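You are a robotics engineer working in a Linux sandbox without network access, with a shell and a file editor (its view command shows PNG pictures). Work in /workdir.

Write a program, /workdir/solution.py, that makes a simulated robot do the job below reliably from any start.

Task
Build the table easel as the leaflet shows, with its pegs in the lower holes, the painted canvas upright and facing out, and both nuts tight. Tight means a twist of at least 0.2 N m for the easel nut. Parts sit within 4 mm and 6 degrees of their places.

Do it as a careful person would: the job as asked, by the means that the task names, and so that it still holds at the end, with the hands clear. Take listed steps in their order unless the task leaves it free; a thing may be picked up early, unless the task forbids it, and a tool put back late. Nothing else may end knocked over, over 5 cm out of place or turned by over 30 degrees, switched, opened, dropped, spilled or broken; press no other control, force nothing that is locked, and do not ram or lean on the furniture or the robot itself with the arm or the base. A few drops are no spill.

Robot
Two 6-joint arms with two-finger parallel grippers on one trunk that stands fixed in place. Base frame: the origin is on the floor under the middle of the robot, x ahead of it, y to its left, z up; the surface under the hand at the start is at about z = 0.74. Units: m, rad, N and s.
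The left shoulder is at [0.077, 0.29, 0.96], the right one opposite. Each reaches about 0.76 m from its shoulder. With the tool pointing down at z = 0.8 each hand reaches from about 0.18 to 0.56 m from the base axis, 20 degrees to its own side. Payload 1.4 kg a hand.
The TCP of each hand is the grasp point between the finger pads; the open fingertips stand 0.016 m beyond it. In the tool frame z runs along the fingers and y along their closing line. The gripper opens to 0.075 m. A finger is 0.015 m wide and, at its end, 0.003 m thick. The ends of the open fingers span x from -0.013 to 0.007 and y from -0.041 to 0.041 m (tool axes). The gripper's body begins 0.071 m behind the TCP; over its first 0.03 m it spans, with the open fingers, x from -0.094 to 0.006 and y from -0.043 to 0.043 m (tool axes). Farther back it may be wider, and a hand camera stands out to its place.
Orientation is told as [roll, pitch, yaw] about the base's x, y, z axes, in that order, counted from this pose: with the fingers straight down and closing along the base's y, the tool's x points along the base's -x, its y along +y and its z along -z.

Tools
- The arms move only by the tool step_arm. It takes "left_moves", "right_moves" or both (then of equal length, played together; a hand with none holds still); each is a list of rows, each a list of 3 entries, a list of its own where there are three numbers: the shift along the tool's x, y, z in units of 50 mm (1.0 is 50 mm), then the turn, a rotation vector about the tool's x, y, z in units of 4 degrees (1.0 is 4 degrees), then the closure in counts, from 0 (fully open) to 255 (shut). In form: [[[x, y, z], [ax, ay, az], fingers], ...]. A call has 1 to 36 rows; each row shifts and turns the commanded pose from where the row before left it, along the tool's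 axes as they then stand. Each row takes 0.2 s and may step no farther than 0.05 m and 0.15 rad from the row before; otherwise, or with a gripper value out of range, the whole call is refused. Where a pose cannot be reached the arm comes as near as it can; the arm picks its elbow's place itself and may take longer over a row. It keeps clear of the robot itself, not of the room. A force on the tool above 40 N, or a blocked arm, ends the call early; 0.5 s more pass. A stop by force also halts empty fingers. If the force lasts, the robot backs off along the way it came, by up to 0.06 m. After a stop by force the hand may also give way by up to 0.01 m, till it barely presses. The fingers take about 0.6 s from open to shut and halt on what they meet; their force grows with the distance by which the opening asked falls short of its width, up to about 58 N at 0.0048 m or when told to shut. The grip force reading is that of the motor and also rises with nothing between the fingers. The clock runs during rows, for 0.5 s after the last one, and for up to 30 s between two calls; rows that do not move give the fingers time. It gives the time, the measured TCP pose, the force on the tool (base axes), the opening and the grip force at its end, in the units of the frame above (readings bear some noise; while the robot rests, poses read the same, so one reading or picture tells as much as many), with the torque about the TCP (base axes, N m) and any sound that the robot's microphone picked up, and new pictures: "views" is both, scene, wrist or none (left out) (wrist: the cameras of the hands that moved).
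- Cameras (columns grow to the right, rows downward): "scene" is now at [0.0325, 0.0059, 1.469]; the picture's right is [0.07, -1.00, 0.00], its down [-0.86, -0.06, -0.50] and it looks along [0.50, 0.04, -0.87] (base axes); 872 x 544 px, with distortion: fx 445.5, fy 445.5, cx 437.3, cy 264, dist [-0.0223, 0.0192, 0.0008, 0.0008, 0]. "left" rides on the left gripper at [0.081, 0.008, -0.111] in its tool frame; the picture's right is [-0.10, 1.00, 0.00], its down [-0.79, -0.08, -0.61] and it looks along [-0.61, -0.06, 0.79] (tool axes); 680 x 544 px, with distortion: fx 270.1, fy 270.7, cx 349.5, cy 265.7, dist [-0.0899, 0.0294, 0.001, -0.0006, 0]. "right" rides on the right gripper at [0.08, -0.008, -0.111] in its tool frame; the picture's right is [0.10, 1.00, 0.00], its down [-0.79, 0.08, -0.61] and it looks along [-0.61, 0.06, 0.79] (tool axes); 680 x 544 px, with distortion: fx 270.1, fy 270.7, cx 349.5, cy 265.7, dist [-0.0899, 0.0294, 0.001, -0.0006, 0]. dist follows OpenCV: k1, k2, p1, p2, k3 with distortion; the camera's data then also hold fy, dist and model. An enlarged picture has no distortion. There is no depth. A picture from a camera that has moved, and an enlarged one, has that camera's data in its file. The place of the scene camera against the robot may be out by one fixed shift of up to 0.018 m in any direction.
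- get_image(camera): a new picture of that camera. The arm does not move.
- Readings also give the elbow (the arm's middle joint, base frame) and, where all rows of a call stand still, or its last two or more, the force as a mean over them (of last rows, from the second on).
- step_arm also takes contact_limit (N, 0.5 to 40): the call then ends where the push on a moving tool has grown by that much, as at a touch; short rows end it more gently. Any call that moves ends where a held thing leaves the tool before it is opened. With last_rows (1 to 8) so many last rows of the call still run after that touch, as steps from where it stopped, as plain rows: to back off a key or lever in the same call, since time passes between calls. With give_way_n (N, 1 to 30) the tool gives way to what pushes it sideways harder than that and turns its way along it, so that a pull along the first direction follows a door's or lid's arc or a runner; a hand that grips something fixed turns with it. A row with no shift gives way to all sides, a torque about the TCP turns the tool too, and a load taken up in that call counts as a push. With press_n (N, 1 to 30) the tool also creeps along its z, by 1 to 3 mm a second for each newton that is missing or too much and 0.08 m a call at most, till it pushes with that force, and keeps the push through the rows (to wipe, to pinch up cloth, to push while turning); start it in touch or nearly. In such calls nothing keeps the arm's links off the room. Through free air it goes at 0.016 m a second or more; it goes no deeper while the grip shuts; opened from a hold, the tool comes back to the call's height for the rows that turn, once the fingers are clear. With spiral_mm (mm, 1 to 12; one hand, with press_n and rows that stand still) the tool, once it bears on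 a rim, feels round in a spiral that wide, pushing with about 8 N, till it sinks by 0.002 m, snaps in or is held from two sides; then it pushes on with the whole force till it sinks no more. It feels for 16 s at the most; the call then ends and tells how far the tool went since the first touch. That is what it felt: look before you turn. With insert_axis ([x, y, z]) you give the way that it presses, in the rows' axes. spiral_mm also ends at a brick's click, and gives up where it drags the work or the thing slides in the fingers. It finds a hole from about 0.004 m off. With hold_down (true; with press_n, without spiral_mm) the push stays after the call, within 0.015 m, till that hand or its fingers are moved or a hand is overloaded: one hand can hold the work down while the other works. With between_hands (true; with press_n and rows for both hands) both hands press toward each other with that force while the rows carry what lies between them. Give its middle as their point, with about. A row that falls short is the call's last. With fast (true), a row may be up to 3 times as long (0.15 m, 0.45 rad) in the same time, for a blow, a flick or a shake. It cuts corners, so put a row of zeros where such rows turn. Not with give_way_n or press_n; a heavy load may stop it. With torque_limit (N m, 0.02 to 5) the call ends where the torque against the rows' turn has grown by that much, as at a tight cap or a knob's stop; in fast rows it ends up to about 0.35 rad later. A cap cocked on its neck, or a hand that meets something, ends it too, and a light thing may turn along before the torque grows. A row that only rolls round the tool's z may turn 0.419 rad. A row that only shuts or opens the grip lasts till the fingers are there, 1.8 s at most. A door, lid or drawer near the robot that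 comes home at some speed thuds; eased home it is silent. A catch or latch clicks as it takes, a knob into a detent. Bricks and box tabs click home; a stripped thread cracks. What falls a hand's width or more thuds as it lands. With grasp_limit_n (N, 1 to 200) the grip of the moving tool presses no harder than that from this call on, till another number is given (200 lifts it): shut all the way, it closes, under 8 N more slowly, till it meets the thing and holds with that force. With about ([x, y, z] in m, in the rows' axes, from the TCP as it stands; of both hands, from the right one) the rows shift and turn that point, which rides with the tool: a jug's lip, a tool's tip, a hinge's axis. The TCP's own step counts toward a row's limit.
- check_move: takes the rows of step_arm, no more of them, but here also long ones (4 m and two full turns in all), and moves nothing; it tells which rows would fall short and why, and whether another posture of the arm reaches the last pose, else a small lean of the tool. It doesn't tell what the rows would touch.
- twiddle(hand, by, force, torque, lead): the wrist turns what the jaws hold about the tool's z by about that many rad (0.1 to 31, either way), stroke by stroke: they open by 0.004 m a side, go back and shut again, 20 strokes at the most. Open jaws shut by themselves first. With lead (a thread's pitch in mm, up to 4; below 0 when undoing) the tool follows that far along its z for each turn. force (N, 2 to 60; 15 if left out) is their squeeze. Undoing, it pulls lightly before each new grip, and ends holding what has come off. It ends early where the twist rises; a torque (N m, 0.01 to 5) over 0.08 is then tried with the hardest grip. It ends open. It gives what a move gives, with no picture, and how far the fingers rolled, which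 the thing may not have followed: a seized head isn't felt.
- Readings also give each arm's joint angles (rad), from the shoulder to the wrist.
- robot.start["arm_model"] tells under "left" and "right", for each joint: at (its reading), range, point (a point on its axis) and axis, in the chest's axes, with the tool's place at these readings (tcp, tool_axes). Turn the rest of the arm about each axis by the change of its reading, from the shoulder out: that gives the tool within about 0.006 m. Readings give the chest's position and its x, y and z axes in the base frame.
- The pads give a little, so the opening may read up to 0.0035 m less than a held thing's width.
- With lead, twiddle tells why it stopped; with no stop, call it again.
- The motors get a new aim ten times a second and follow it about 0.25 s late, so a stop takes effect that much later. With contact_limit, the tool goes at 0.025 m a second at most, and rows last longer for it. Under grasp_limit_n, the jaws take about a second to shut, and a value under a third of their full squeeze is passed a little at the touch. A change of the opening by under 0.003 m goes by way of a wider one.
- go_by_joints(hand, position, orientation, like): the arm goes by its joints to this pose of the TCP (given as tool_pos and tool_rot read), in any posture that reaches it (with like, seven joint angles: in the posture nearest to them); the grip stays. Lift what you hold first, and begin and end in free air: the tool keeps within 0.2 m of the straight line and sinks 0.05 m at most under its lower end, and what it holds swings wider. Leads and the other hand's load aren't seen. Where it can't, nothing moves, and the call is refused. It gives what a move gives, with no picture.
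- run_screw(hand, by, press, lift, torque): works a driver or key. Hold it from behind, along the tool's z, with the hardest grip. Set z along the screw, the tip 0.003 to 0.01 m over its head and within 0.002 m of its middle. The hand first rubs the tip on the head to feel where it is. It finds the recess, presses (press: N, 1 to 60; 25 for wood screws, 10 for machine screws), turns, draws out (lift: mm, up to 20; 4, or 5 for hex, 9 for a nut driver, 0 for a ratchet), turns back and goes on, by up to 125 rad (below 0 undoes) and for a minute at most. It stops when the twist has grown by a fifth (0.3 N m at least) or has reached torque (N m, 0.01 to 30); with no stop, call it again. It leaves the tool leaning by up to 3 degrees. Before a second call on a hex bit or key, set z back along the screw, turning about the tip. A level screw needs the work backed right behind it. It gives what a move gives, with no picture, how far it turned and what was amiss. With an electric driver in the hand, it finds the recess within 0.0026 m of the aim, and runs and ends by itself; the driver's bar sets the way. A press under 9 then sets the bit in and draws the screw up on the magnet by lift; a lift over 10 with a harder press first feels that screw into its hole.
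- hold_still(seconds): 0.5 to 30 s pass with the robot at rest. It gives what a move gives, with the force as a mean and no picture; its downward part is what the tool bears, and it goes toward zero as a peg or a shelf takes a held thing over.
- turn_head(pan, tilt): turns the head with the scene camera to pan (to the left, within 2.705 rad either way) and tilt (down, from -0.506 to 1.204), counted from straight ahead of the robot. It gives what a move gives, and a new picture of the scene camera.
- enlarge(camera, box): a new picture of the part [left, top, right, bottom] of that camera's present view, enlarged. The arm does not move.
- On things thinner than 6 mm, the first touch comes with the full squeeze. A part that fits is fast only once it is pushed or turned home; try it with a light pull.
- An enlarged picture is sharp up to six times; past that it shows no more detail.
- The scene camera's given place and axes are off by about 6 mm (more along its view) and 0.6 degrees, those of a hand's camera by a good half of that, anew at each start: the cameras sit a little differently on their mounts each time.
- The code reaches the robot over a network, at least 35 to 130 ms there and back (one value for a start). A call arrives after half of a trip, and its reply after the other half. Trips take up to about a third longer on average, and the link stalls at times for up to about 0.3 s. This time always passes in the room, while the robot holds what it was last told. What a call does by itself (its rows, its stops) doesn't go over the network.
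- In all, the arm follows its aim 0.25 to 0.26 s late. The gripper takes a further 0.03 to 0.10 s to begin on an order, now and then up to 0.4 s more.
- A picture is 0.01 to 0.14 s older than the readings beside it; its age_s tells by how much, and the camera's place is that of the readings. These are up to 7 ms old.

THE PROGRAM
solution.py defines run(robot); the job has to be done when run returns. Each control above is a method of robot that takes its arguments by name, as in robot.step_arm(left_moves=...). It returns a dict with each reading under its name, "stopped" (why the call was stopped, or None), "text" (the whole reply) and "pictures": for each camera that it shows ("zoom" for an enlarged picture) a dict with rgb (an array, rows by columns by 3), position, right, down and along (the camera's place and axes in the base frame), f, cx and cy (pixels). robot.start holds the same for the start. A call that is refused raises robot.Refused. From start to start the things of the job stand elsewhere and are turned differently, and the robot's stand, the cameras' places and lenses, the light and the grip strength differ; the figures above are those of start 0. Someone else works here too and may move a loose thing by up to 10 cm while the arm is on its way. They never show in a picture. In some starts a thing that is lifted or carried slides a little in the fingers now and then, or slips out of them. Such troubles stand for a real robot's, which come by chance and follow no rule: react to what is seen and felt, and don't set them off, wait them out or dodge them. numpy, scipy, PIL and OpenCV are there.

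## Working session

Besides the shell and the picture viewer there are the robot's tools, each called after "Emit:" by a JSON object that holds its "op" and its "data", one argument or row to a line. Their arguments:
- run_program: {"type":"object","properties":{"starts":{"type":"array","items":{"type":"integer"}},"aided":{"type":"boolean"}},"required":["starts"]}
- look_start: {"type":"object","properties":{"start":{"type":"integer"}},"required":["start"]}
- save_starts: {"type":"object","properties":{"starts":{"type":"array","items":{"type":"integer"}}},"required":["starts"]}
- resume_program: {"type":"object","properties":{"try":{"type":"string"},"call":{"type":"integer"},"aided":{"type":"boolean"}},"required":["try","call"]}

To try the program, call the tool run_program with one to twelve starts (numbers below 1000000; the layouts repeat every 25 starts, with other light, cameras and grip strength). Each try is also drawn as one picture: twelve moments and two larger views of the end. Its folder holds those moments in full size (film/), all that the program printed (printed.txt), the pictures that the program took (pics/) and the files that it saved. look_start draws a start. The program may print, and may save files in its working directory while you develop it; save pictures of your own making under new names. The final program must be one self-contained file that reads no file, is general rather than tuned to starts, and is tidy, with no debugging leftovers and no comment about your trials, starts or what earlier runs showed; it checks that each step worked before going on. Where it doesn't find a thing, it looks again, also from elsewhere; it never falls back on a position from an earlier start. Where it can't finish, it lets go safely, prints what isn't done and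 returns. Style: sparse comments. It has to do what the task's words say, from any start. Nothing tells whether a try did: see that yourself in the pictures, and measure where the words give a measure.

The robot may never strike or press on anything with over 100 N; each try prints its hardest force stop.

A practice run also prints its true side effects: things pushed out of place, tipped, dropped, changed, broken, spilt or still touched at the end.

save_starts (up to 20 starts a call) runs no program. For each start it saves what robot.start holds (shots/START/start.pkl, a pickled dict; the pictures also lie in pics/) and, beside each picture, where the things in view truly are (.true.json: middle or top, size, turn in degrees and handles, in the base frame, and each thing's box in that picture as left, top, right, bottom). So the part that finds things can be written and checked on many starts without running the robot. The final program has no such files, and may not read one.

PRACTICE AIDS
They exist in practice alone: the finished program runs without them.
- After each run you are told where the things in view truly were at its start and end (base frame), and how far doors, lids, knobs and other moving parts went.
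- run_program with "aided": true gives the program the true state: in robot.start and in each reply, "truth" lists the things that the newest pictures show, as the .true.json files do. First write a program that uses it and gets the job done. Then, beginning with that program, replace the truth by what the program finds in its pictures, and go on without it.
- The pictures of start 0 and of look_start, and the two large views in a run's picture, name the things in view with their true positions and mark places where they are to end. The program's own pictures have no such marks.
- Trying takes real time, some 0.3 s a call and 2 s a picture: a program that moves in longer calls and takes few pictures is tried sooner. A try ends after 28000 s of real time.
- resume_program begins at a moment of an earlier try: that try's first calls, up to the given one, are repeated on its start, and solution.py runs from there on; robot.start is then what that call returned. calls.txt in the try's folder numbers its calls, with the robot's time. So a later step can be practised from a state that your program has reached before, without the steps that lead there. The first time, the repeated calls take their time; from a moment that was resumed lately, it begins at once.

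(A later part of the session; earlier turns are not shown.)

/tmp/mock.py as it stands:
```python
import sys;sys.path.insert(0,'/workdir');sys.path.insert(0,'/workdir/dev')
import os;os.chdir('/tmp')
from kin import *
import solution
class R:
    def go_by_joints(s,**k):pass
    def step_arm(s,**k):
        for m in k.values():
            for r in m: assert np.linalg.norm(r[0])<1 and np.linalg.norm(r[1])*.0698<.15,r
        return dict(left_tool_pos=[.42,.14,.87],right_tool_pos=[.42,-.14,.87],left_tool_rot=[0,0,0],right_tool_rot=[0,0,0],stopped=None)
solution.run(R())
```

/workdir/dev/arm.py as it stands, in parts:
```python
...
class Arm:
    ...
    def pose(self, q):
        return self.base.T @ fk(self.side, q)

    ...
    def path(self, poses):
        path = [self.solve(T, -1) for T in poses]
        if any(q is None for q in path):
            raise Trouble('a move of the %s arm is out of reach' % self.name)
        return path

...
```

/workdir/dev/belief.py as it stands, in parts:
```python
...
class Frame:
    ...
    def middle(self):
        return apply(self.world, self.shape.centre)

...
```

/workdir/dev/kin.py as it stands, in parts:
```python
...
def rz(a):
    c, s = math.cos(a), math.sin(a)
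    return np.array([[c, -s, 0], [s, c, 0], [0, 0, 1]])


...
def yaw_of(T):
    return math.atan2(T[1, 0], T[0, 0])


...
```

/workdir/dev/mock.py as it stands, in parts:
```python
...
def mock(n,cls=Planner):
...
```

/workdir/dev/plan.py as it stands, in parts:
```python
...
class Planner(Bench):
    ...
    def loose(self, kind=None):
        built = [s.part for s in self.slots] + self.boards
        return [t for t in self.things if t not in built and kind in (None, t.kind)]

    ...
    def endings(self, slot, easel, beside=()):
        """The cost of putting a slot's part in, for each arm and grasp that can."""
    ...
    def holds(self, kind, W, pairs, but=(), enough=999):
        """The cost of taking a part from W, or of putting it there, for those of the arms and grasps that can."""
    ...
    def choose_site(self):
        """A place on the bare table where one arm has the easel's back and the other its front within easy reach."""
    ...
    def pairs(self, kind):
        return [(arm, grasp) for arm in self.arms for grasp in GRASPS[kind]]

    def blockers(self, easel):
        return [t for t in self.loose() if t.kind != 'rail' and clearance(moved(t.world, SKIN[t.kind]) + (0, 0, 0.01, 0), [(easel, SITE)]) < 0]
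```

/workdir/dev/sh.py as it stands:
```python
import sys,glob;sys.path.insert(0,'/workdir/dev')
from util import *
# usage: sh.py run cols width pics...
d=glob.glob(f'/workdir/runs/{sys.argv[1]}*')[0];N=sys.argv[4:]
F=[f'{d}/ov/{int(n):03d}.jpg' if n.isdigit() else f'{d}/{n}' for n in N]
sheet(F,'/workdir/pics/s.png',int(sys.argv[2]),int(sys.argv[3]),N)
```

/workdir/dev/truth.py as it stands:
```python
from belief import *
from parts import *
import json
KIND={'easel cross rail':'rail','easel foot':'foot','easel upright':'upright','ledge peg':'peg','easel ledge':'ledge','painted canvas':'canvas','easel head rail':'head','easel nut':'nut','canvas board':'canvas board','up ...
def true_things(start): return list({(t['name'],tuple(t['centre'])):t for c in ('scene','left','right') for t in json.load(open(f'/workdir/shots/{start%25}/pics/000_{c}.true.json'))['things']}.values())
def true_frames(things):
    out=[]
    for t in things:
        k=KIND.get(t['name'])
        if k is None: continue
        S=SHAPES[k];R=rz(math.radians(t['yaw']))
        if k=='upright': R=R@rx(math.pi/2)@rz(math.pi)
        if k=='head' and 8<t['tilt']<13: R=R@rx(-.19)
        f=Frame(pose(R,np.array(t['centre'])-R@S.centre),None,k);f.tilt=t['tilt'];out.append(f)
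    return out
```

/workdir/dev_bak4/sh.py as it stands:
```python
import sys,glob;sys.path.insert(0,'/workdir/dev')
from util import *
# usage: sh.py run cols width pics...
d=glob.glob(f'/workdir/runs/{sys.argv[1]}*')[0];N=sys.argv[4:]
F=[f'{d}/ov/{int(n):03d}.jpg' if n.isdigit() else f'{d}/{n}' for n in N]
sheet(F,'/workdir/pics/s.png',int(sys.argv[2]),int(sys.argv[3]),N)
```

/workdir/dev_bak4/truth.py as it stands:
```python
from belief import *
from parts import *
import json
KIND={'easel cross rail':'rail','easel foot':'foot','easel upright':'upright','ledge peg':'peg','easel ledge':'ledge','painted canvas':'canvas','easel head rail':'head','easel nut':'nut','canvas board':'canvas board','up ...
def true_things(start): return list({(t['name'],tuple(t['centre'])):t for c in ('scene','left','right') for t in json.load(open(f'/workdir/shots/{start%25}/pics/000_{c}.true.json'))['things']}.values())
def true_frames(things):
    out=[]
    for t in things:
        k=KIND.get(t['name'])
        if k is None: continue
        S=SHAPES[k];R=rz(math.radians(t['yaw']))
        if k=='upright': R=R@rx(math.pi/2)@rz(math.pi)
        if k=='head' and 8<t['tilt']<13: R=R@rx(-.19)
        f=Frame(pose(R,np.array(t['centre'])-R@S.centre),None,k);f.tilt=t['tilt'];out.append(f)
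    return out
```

```bash
cd /workdir; export OMP_NUM_THREADS=1 OPENBLAS_NUM_THREADS=1; cat > /tmp/a4.py <<'E'
import sys;sys.path.insert(0,'/workdir/dev')
from mock import *
for n,x,y,psi in eval(sys.argv[1]):
    b=mock(n);site=pose(rz(math.radians(psi)),(x,y,TABLE));o=[]
    for s in b.slots:
        E=b.endings(s,site)
        o.append(s.kind[:3]+':'+'/'.join('%.1f(%d)'%(min([c for (a,g),c in E.items() if a is arm],default=99),sum(a is arm for a,g in E)) if any(a is arm for a,g in E) else '-' for arm in b.arms))
    print(n,x,y,psi,*o,flush=True)
E
(python /tmp/a4.py "[(6,.45,-.08,p) for p in (-20,-10,0,10,20)]+[(6,.48,-.07,p) for p in (-10,0,10)]" > /tmp/o1; python /tmp/a4.py "[(11,.53,.06,p) for p in (5,15,25)]+[(1,.44,.08,p) for p in (15,24)]+[(0,.45,.11,30),(8,.45,.04,18)]" >>/tmp/o1) &
python - > /tmp/o2 <<'E'
import sys;sys.path.insert(0,'/workdir/dev')
from mock import *
for n in range(25):
    b=mock(n);s=b.choose_site();print(n,'%.2f %.2f %.0f'%(s[0,3],s[1,3],math.degrees(yaw_of(s))),'edge %.2f gap %.2f..%.2f'%(b.edge,b.boards[1].T[1,3]+.12,b.boards[0].T[1,3]-.13),'canvas %.2f %.2f'%tuple(b.loose('canvas')[0].middle[:2]),'blk',[t.kind for t in b.blockers(s)],'nogr',[t.kind for t in b.loose() if len(b.holds(t.kind,t.world,b.pairs(t.kind),[t],2))<2])
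E
wait; cat /tmp/o1 /tmp/o2; grep -A22 "^--- 84[7-9] " runs/036_start1/replies.txt | grep -i "^---\|right.*width\|right.*grasp" | cut -c1-200
```

```text
6 0.45 -0.08 -20 rai:0.3(34)/0.1(62) foo:-/0.3(16) foo:0.3(14)/0.3(19) upr:0.3(14)/0.1(40) upr:0.3(32)/0.1(34) peg:-/0.6(11) peg:0.2(2)/0.7(11) led:1.3(9)/1.2(21) can:0.9(5)/0.6(17) hea:0.6(19)/0.6(27) nut:3.9(48)/2.7(72) nut:2.3(96)/2.4(96)
6 0.45 -0.08 -10 rai:0.3(34)/0.1(52) foo:1.1(2)/0.3(23) foo:0.3(9)/0.3(24) upr:0.2(24)/0.1(64) upr:0.2(24)/0.1(40) peg:-/0.3(13) peg:-/0.4(16) led:1.3(9)/1.3(9) can:1.7(3)/0.5(11) hea:0.6(18)/0.5(24) nut:3.9(48)/2.7(72) nut:2.2(96)/2.1(96)
6 0.45 -0.08 0 rai:0.4(34)/0.1(50) foo:1.0(2)/0.2(29) foo:0.3(8)/0.3(28) upr:0.1(26)/0.2(72) upr:0.2(24)/0.2(72) peg:-/0.2(13) peg:-/0.2(17) led:1.3(8)/1.3(9) can:1.7(3)/0.5(11) hea:0.7(16)/0.4(24) nut:3.5(48)/2.7(72) nut:2.2(96)/2.1(96)
6 0.45 -0.08 10 rai:0.4(42)/0.1(50) foo:1.0(2)/0.1(30) foo:0.4(9)/0.1(32) upr:0.1(26)/0.3(40) upr:0.2(24)/0.1(62) peg:-/0.1(13) peg:-/0.1(17) led:1.4(8)/1.3(9) can:1.4(4)/0.4(12) hea:0.9(23)/0.4(26) nut:3.1(48)/2.7(72) nut:2.2(96)/2.1(120)
6 0.45 -0.08 20 rai:0.3(58)/0.1(48) foo:0.9(3)/0.1(29) foo:0.4(8)/0.1(32) upr:0.1(26)/- upr:0.2(24)/0.3(34) peg:-/0.1(13) peg:-/0.1(16) led:-/1.3(9) can:-/0.4(13) hea:1.0(4)/0.4(28) nut:2.9(72)/2.7(72) nut:2.3(96)/1.9(120)
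6 0.48 -0.07 -10 rai:0.4(32)/0.2(46) foo:-/0.3(22) foo:0.3(10)/0.3(21) upr:0.2(22)/0.1(64) upr:0.2(24)/0.1(36) peg:-/0.3(13) peg:0.3(3)/0.3(16) led:1.3(9)/1.3(9) can:1.7(4)/0.7(9) hea:0.7(17)/0.6(22) nut:4.4(48)/2.9(72) nut:2.4(96)/2.4(96)
6 0.48 -0.07 0 rai:0.4(32)/0.2(44) foo:1.2(1)/0.2(22) foo:0.4(7)/0.3(28) upr:0.1(26)/0.2(62) upr:0.2(24)/0.1(72) peg:-/0.2(13) peg:0.4(1)/0.2(17) led:1.3(9)/1.3(9) can:1.7(4)/0.5(11) hea:0.8(15)/0.4(23) nut:4.4(48)/3.1(72) nut:2.4(96)/2.3(96)
6 0.48 -0.07 10 rai:0.4(34)/0.2(44) foo:1.0(2)/0.2(18) foo:0.8(6)/0.1(32) upr:0.1(26)/0.9(10) upr:0.2(24)/0.1(64) peg:-/0.1(13) peg:-/0.1(17) led:1.3(18)/1.3(9) can:1.5(7)/0.5(11) hea:1.0(18)/0.4(23) nut:3.5(48)/3.1(72) nut:2.4(96)/2.3(96)
11 0.53 0.06 5 rai:0.2(36)/0.4(24) foo:1.0(4)/- foo:0.3(12)/0.4(19) upr:0.2(24)/0.2(16) upr:0.2(24)/0.1(56) peg:-/0.2(13) peg:0.2(5)/0.2(18) led:1.3(9)/1.3(9) can:0.7(6)/1.7(4) hea:0.6(20)/1.0(10) nut:3.5(48)/- nut:2.1(96)/3.1(48)
11 0.53 0.06 15 rai:0.2(36)/0.4(24) foo:1.0(2)/- foo:0.3(8)/0.2(15) upr:0.1(26)/- upr:0.2(24)/0.2(70) peg:-/0.2(13) peg:0.3(1)/0.1(18) led:1.3(9)/1.3(9) can:0.9(5)/1.7(4) hea:0.6(19)/0.9(12) nut:3.1(72)/- nut:2.1(96)/2.9(72)
11 0.53 0.06 25 rai:0.2(44)/0.4(26) foo:1.0(3)/- foo:0.3(7)/0.3(14) upr:0.1(26)/- upr:0.2(24)/- peg:-/0.4(6) peg:0.4(1)/0.1(18) led:1.2(22)/1.3(9) can:1.4(11)/1.7(4) hea:0.7(30)/0.8(14) nut:2.9(72)/- nut:2.0(96)/2.9(72)
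1 0.44 0.08 15 rai:0.1(58)/0.3(34) foo:0.3(10)/0.6(4) foo:0.1(14)/0.3(26) upr:0.2(24)/0.2(46) upr:0.2(18)/0.1(72) peg:-/0.2(11) peg:0.2(3)/0.2(17) led:1.3(21)/1.3(9) can:0.4(19)/0.7(6) hea:0.4(37)/0.7(17) nut:2.0(96)/- nut:1.2(144)/2.5(72)
1 0.44 0.08 24 rai:0.1(66)/0.3(34) foo:0.3(9)/- foo:0.1(12)/0.2(29) upr:0.2(24)/- upr:0.3(18)/0.2(66) peg:-/0.2(13) peg:0.4(2)/0.1(18) led:1.1(23)/1.3(9) can:0.4(21)/0.7(6) hea:0.4(52)/0.6(18) nut:2.0(96)/5.2(24) nut:1.2(144)/2.5(96)
0 0.45 0.11 30 rai:0.1(68)/0.4(32) foo:0.3(10)/- foo:0.1(12)/0.1(29) upr:0.2(24)/- upr:0.3(18)/0.2(56) peg:-/0.2(13) peg:0.4(1)/0.1(18) led:1.1(23)/1.3(9) can:0.4(22)/0.9(5) hea:0.4(54)/0.7(16) nut:1.8(96)/- nut:1.2(144)/2.7(72)
8 0.45 0.04 18 rai:0.1(60)/0.2(38) foo:0.3(8)/1.1(1) foo:0.1(11)/0.2(30) upr:0.2(24)/- upr:0.2(20)/0.2(72) peg:-/0.2(13) peg:0.3(1)/0.2(17) led:1.2(22)/1.3(9) can:0.5(17)/0.7(8) hea:0.4(44)/0.6(20) nut:2.3(96)/3.9(24) nut:1.5(120)/2.4(96)
0 0.43 0.11 25 edge 0.28 gap -0.09..0.23 canvas 0.61 -0.21 blk ['foot'] nogr ['ledge']
1 0.43 0.08 25 edge 0.27 gap -0.12..0.20 canvas 0.57 -0.24 blk ['head'] nogr ['foot', 'nut']
2 0.43 0.06 20 edge 0.28 gap -0.14..0.17 canvas 0.59 -0.25 blk ['foot', 'nut'] nogr ['nut']
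3 0.43 0.11 25 edge 0.29 gap -0.08..0.24 canvas 0.60 -0.20 blk ['foot'] nogr ['rail', 'nut']
4 0.43 0.08 25 edge 0.21 gap -0.13..0.20 canvas 0.55 -0.26 blk ['nut'] nogr ['head']
5 0.41 0.06 20 edge 0.24 gap -0.12..0.17 canvas 0.55 -0.24 blk ['foot', 'nut'] nogr []
6 0.47 -0.11 155 edge 0.34 gap -0.22..0.08 canvas 0.65 -0.34 blk ['ledge', 'nut'] nogr ['head']
7 0.43 0.04 15 edge 0.29 gap -0.17..0.15 canvas 0.61 -0.29 blk ['foot', 'foot'] nogr ['head']
8 0.43 0.04 20 edge 0.29 gap -0.17..0.15 canvas 0.60 -0.29 blk ['foot', 'ledge'] nogr []
9 0.45 -0.08 160 edge 0.32 gap -0.22..0.09 canvas 0.65 -0.34 blk ['nut'] nogr ['foot']
10 0.50 0.07 20 edge 0.38 gap -0.12..0.17 canvas 0.70 -0.24 blk ['foot', 'ledge', 'nut'] nogr ['rail']
11 0.50 0.11 25 edge 0.38 gap -0.08..0.22 canvas 0.70 -0.20 blk ['foot', 'nut'] nogr []
12 0.43 0.13 25 edge 0.28 gap -0.05..0.28 canvas 0.62 -0.16 blk ['nut'] nogr []
13 0.43 0.15 30 edge 0.27 gap -0.03..0.29 canvas 0.60 -0.16 blk ['foot', 'foot'] nogr ['ledge']
14 0.43 0.11 25 edge 0.28 gap -0.08..0.23 canvas 0.58 -0.20 blk ['foot', 'foot'] nogr ['nut']
15 0.44 0.10 20 edge 0.28 gap -0.09..0.24 canvas 0.61 -0.21 blk ['nut'] nogr []
16 0.43 -0.11 155 edge 0.29 gap -0.25..0.09 canvas 0.60 -0.38 blk ['foot', 'ledge'] nogr []
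17 0.51 0.15 30 edge 0.39 gap -0.02..0.29 canvas 0.72 -0.14 blk ['foot', 'foot'] nogr ['foot']
18 0.41 -0.11 155 edge 0.21 gap -0.22..0.07 canvas 0.55 -0.34 blk ['head'] nogr []
19 0.43 0.04 15 edge 0.24 gap -0.17..0.14 canvas 0.55 -0.29 blk ['foot', 'foot'] nogr []
20 0.43 0.04 15 edge 0.24 gap -0.17..0.15 canvas 0.55 -0.29 blk ['foot', 'ledge'] nogr []
21 0.43 -0.07 160 edge 0.28 gap -0.17..0.13 canvas 0.60 -0.29 blk ['foot', 'foot'] nogr []
22 0.43 -0.09 155 edge 0.29 gap -0.21..0.10 canvas 0.60 -0.32 blk ['foot', 'head'] nogr []
23 0.43 0.11 25 edge 0.27 gap -0.08..0.22 canvas 0.60 -0.20 blk ['ledge', 'nut'] nogr []
24 0.43 0.04 20 edge 0.29 gap -0.17..0.15 canvas 0.60 -0.29 blk [] nogr ['nut']
--- 847 step_arm
right_gripper_width: 0.0133
right_grasp_force: 0.0
--- 848 step_arm
right_gripper_width: 0.0007
right_grasp_force: 0.1
--- 849 step_arm
right_gripper_width: 0.0007
right_grasp_force: 0.2
```

```bash
cd /workdir/runs; awk '$1>=644 && $1<=850' 036_start1/log.txt | cut -c1-140 | grep -v "MARK" | awk 'NR<32 || NR>52'; echo; awk '$1>=312 && $1<=412' 036_start11/log.txt | cut -c1-130 | grep -v MARK | head -60; cd ..; python dev/sh.py 036_start1 3 520 183 185 187
```

```text
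644 1050s placed [-1.5 -0.7 0.5|2.6 0.2 -0.6]
644 1050s fetch nut right 5.224 14 [-0.0131  0.0035  0.0175] [ 0.6948 -0.1862 -0.6947]
658 1080s take nut [-1.7 0.5 -1.6|-0.0 -0.3 -0.0]
660 1082s width 0.0248 0.0257
662 1084s feel 0.5 [-0.5 0.2 -0.7|-0.2 -0.4 -0.1]
666 1097s feel 0.5 [0.0 0.0 -0.1|0.0 0.1 -0.0]
667 1097s vantage 7.384 0.9959 38
673 1107s seen [-0.8 2.7 14.8|0.1 -0.3 0.6] 2 0
676 1108s seen [-0.5 -0.7 13.3|0.0 -0.1 -0.1] 2 0
685 1118s shove 6.1 1.5 0 [-0.8 -0.5 6.2|-0.1 0.2 -0.0] [-1.6 -0.8  0.6]
689 1120s height [61.5286  1.38   19.2737] [ 0.5075 -0.0848  5.9593] 3 0
689 1120s pulled [0.5 -0.1 7.0|-0.3 0.3 -41.0] [-1.8 -2.1 -3.5]
695 1127s height [60.359   1.1222 19.476 ] [-0.6235 -0.3242  6.2225] 2 0
702 1135s stroke -0.7126 0.0248
707 1140s height [60.2076  1.2152 19.4236] [-0.7476 -0.2327  6.1603] 2 0
713 1147s stroke -0.7199 0.0245
718 1152s height [60.1973  1.0975 19.2943] [-0.7958 -0.2579  6.0427] 2 0
724 1159s stroke -0.7135 0.0248
728 1163s height [60.1897  0.9909 19.2354] [-0.8303 -0.2905  5.9923] 2 0
734 1171s stroke -0.7148 0.0241
738 1175s height [60.1351  1.019  19.0624] [-0.8637 -0.2713  5.8343] 2 0
742 1181s stroke -0.7184 0.0241
747 1186s height [60.0176  1.1397 18.8657] [-0.9185 -0.2044  5.6749] 2 0
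753 1193s stroke -0.7122 0.0252
758 1198s height [59.9243  1.1236 18.7154] [-1.0022 -0.1904  5.5261] 2 0
765 1206s stroke -0.7197 0.0241
770 1211s height [59.8709  1.0969 18.5904] [-1.0435 -0.1944  5.4027] 2 0
775 1217s stroke -0.719 0.0241
779 1221s height [59.832   1.1237 18.5893] [-1.0666 -0.178   5.4147] 2 0
786 1229s stroke -0.7122 0.0248
790 1233s height [59.7441  1.1971 18.5412] [-1.126  -0.1293  5.3824] 2 0

312 535s placed [0.2 -0.6 0.5|-0.8 -0.0 0.3]
312 535s fetch peg right 0.8889 6 [ 0.     -0.0242  0.0101] [ 0.      0.766  -0.6428]
324 567s take peg [1.1 0.2 -0.1|-0.0 0.4 -0.1]
326 569s width 0.0156 0.013
329 571s feel 0.5 [-1.3 0.3 -0.3|-0.4 3.1 -0.1]
333 584s feel 0.5 [0.1 -0.1 2.1|-0.1 1.6 -0.3]
334 584s steady left 0.626 [-0.0067  0.0724  0.0321] [ 0.3536 -0.6124 -0.7071]
342 600s presses [-2.6 -1.2 -2.7|0.2 -0.1 -0.3] [-1.6  0.2  9.3] 0.0044
345 602s seen [-0.3 -1.1 16.7|-0.5 -0.5 -0.2] 2 0
350 605s seen [-0.0 3.0 15.6|-0.2 0.2 0.1] 2 0
354 608s seen [-0.5 -0.6 15.5|-0.0 -0.1 -0.1] 2 0
358 612s settle [0.6 0.4 -0.2|-0.1 0.0 0.2]
359 614s peck [1.6 -3.2 10.9|-0.5 -0.8 0.0]
360 617s shove 7.5 2.5 0.7 [1.1 -2.8 5.4|-0.5 -0.4 0.4] [ 1.  -0.7  0.3]
361 617s seen [2.3 -2.5 4.1|-1.4 -0.3 -1.1] 2 0
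362 619s shove -1 0.5 0 [2.3 -2.7 3.6|-0.8 -0.8 -0.3] [ 2.3  0.7 -1.4]
363 619s seen [2.5 -2.5 3.6|-1.7 -1.0 -0.1] 2 0
364 623s shove -1 2 1 [2.1 -2.4 1.5|-1.1 -0.6 0.3] [-1.6 -2.6  0.4]
365 623s seen [2.5 -2.4 2.5|-1.4 -1.0 0.1] 2 0
366 627s shove -1 3 2 [2.4 -2.7 2.0|-1.2 -0.9 0.1] [-1.7 -3.3  0.6]
367 627s seen [2.5 -2.6 1.8|-1.4 -1.0 0.3] 2 0
367 627s TROUBLE the peg does not go home
370 631s shove 32 -0.5 0 [-4.9 -3.0 12.6|0.6 1.7 0.0] [-3.   2.9 -1.7]
377 646s relocate True [0.5164 0.0943 0.74  ] 0.3714
380 648s feel 0.5 [-0.1 0.0 0.2|-0.0 -0.0 -0.0]
381 648s steady left 0.6301 [-0.0067  0.0724  0.0321] [ 0.3536 -0.6124 -0.7071]
391 667s presses [-3.0 -0.7 -2.3|0.0 -0.1 0.0] [-1.9  1.1 10.5] 0.0044
394 668s seen [1.4 -5.7 26.0|-1.0 -1.2 -0.3] 1 1
395 668s relocate False [0.5139 0.0917 0.74  ] 0.364
401 672s seen [-0.2 1.3 16.7|-0.0 -0.1 0.0] 1 1
402 672s relocate True [0.5245 0.0814 0.74  ] 0.25
409 676s seen [0.2 -0.4 17.1|-0.0 -0.1 -0.1] 1 1
410 676s relocate True [0.5247 0.0814 0.74  ] 0.2495
412 676s TROUBLE the peg and its place are not both to be seen
```

View /workdir/pics/s.png

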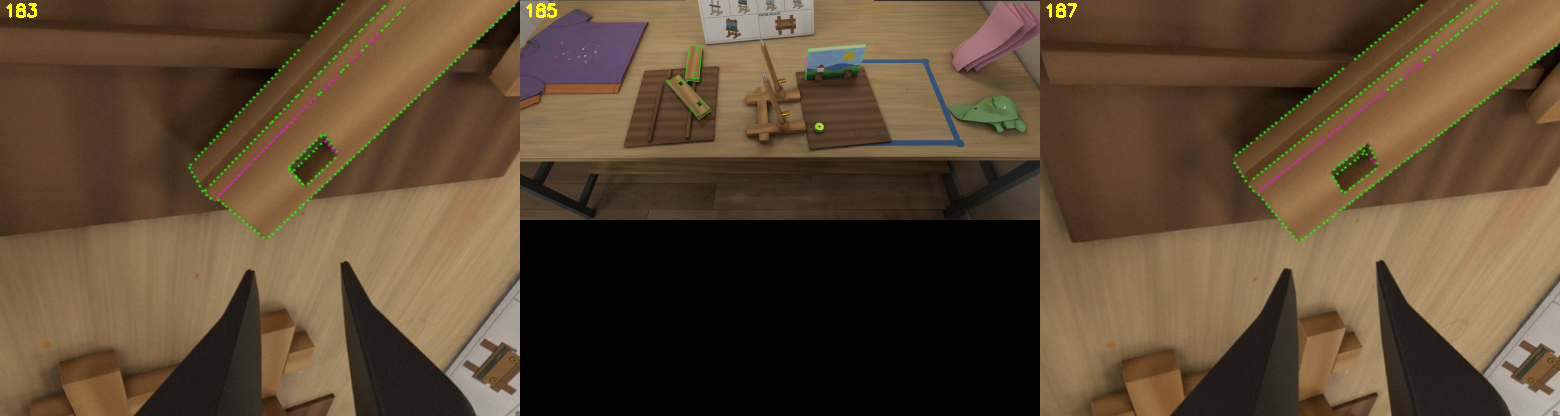

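```bash
cd /workdir; cat dev/sh.py; sed -i 's/RUN+"\*"/RUN/' dev/sh.py; python - <<'E'
import cv2,numpy as np
d='/workdir/runs/036_start1/ov/'
cv2.imwrite('/workdir/pics/s.png',np.hstack([cv2.resize(cv2.imread(d+'%03d.jpg'%n),(520,416)) for n in (168,186,187)]))
E
awk '$1>=826 && $1<=850' runs/036_start1/log.txt | cut -c1-140; grep -A22 "^--- 84[3-7] " runs/036_start1/replies.txt | grep -i "^---\|right.*width\|right_tool_pos" | tr '\n' ' '
```

```text
import sys,glob;sys.path.insert(0,'/workdir/dev')
from util import *
# usage: sh.py run cols width pics...
d=glob.glob(f'/workdir/runs/{sys.argv[1]}*')[0];N=sys.argv[4:]
F=[f'{d}/ov/{int(n):03d}.jpg' if n.isdigit() else f'{d}/{n}' for n in N]
sheet(F,'/workdir/pics/s.png',int(sys.argv[2]),int(sys.argv[3]),N)
830 1278s height [59.7972  0.9203 17.9192] [-1.1543 -0.2595  4.7323] 2 0
837 1286s stroke -0.7134 0.0248
842 1291s height [59.91    0.7523 17.6834] [-1.1022 -0.3419  4.4795] 2 0
849 1298s TROUBLE the fingers missed the nut
849 1298s MARK trouble 00:40:32 cpu 109 rss 273
--- 843 step_arm right_tool_pos: [0.4819, 0.0783, 1.0079] right_gripper_width: 0.0367 --- 844 go_by_joints right_tool_pos: [0.4827, 0.079, 1.0079] right_gripper_width: 0.0367 --- 845 step_arm right_tool_pos: [0.4817, 0.0798, 1.0204] right_gripper_width: 0.0367 --- 846 go_by_joints right_tool_pos: [0.4818, 0.0797, 1.0205] right_gripper_width: 0.0367 --- 847 step_arm right_tool_pos: [0.4826, 0.0799, 1.0209] right_gripper_width: 0.0133 --- 848 step_arm 
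```

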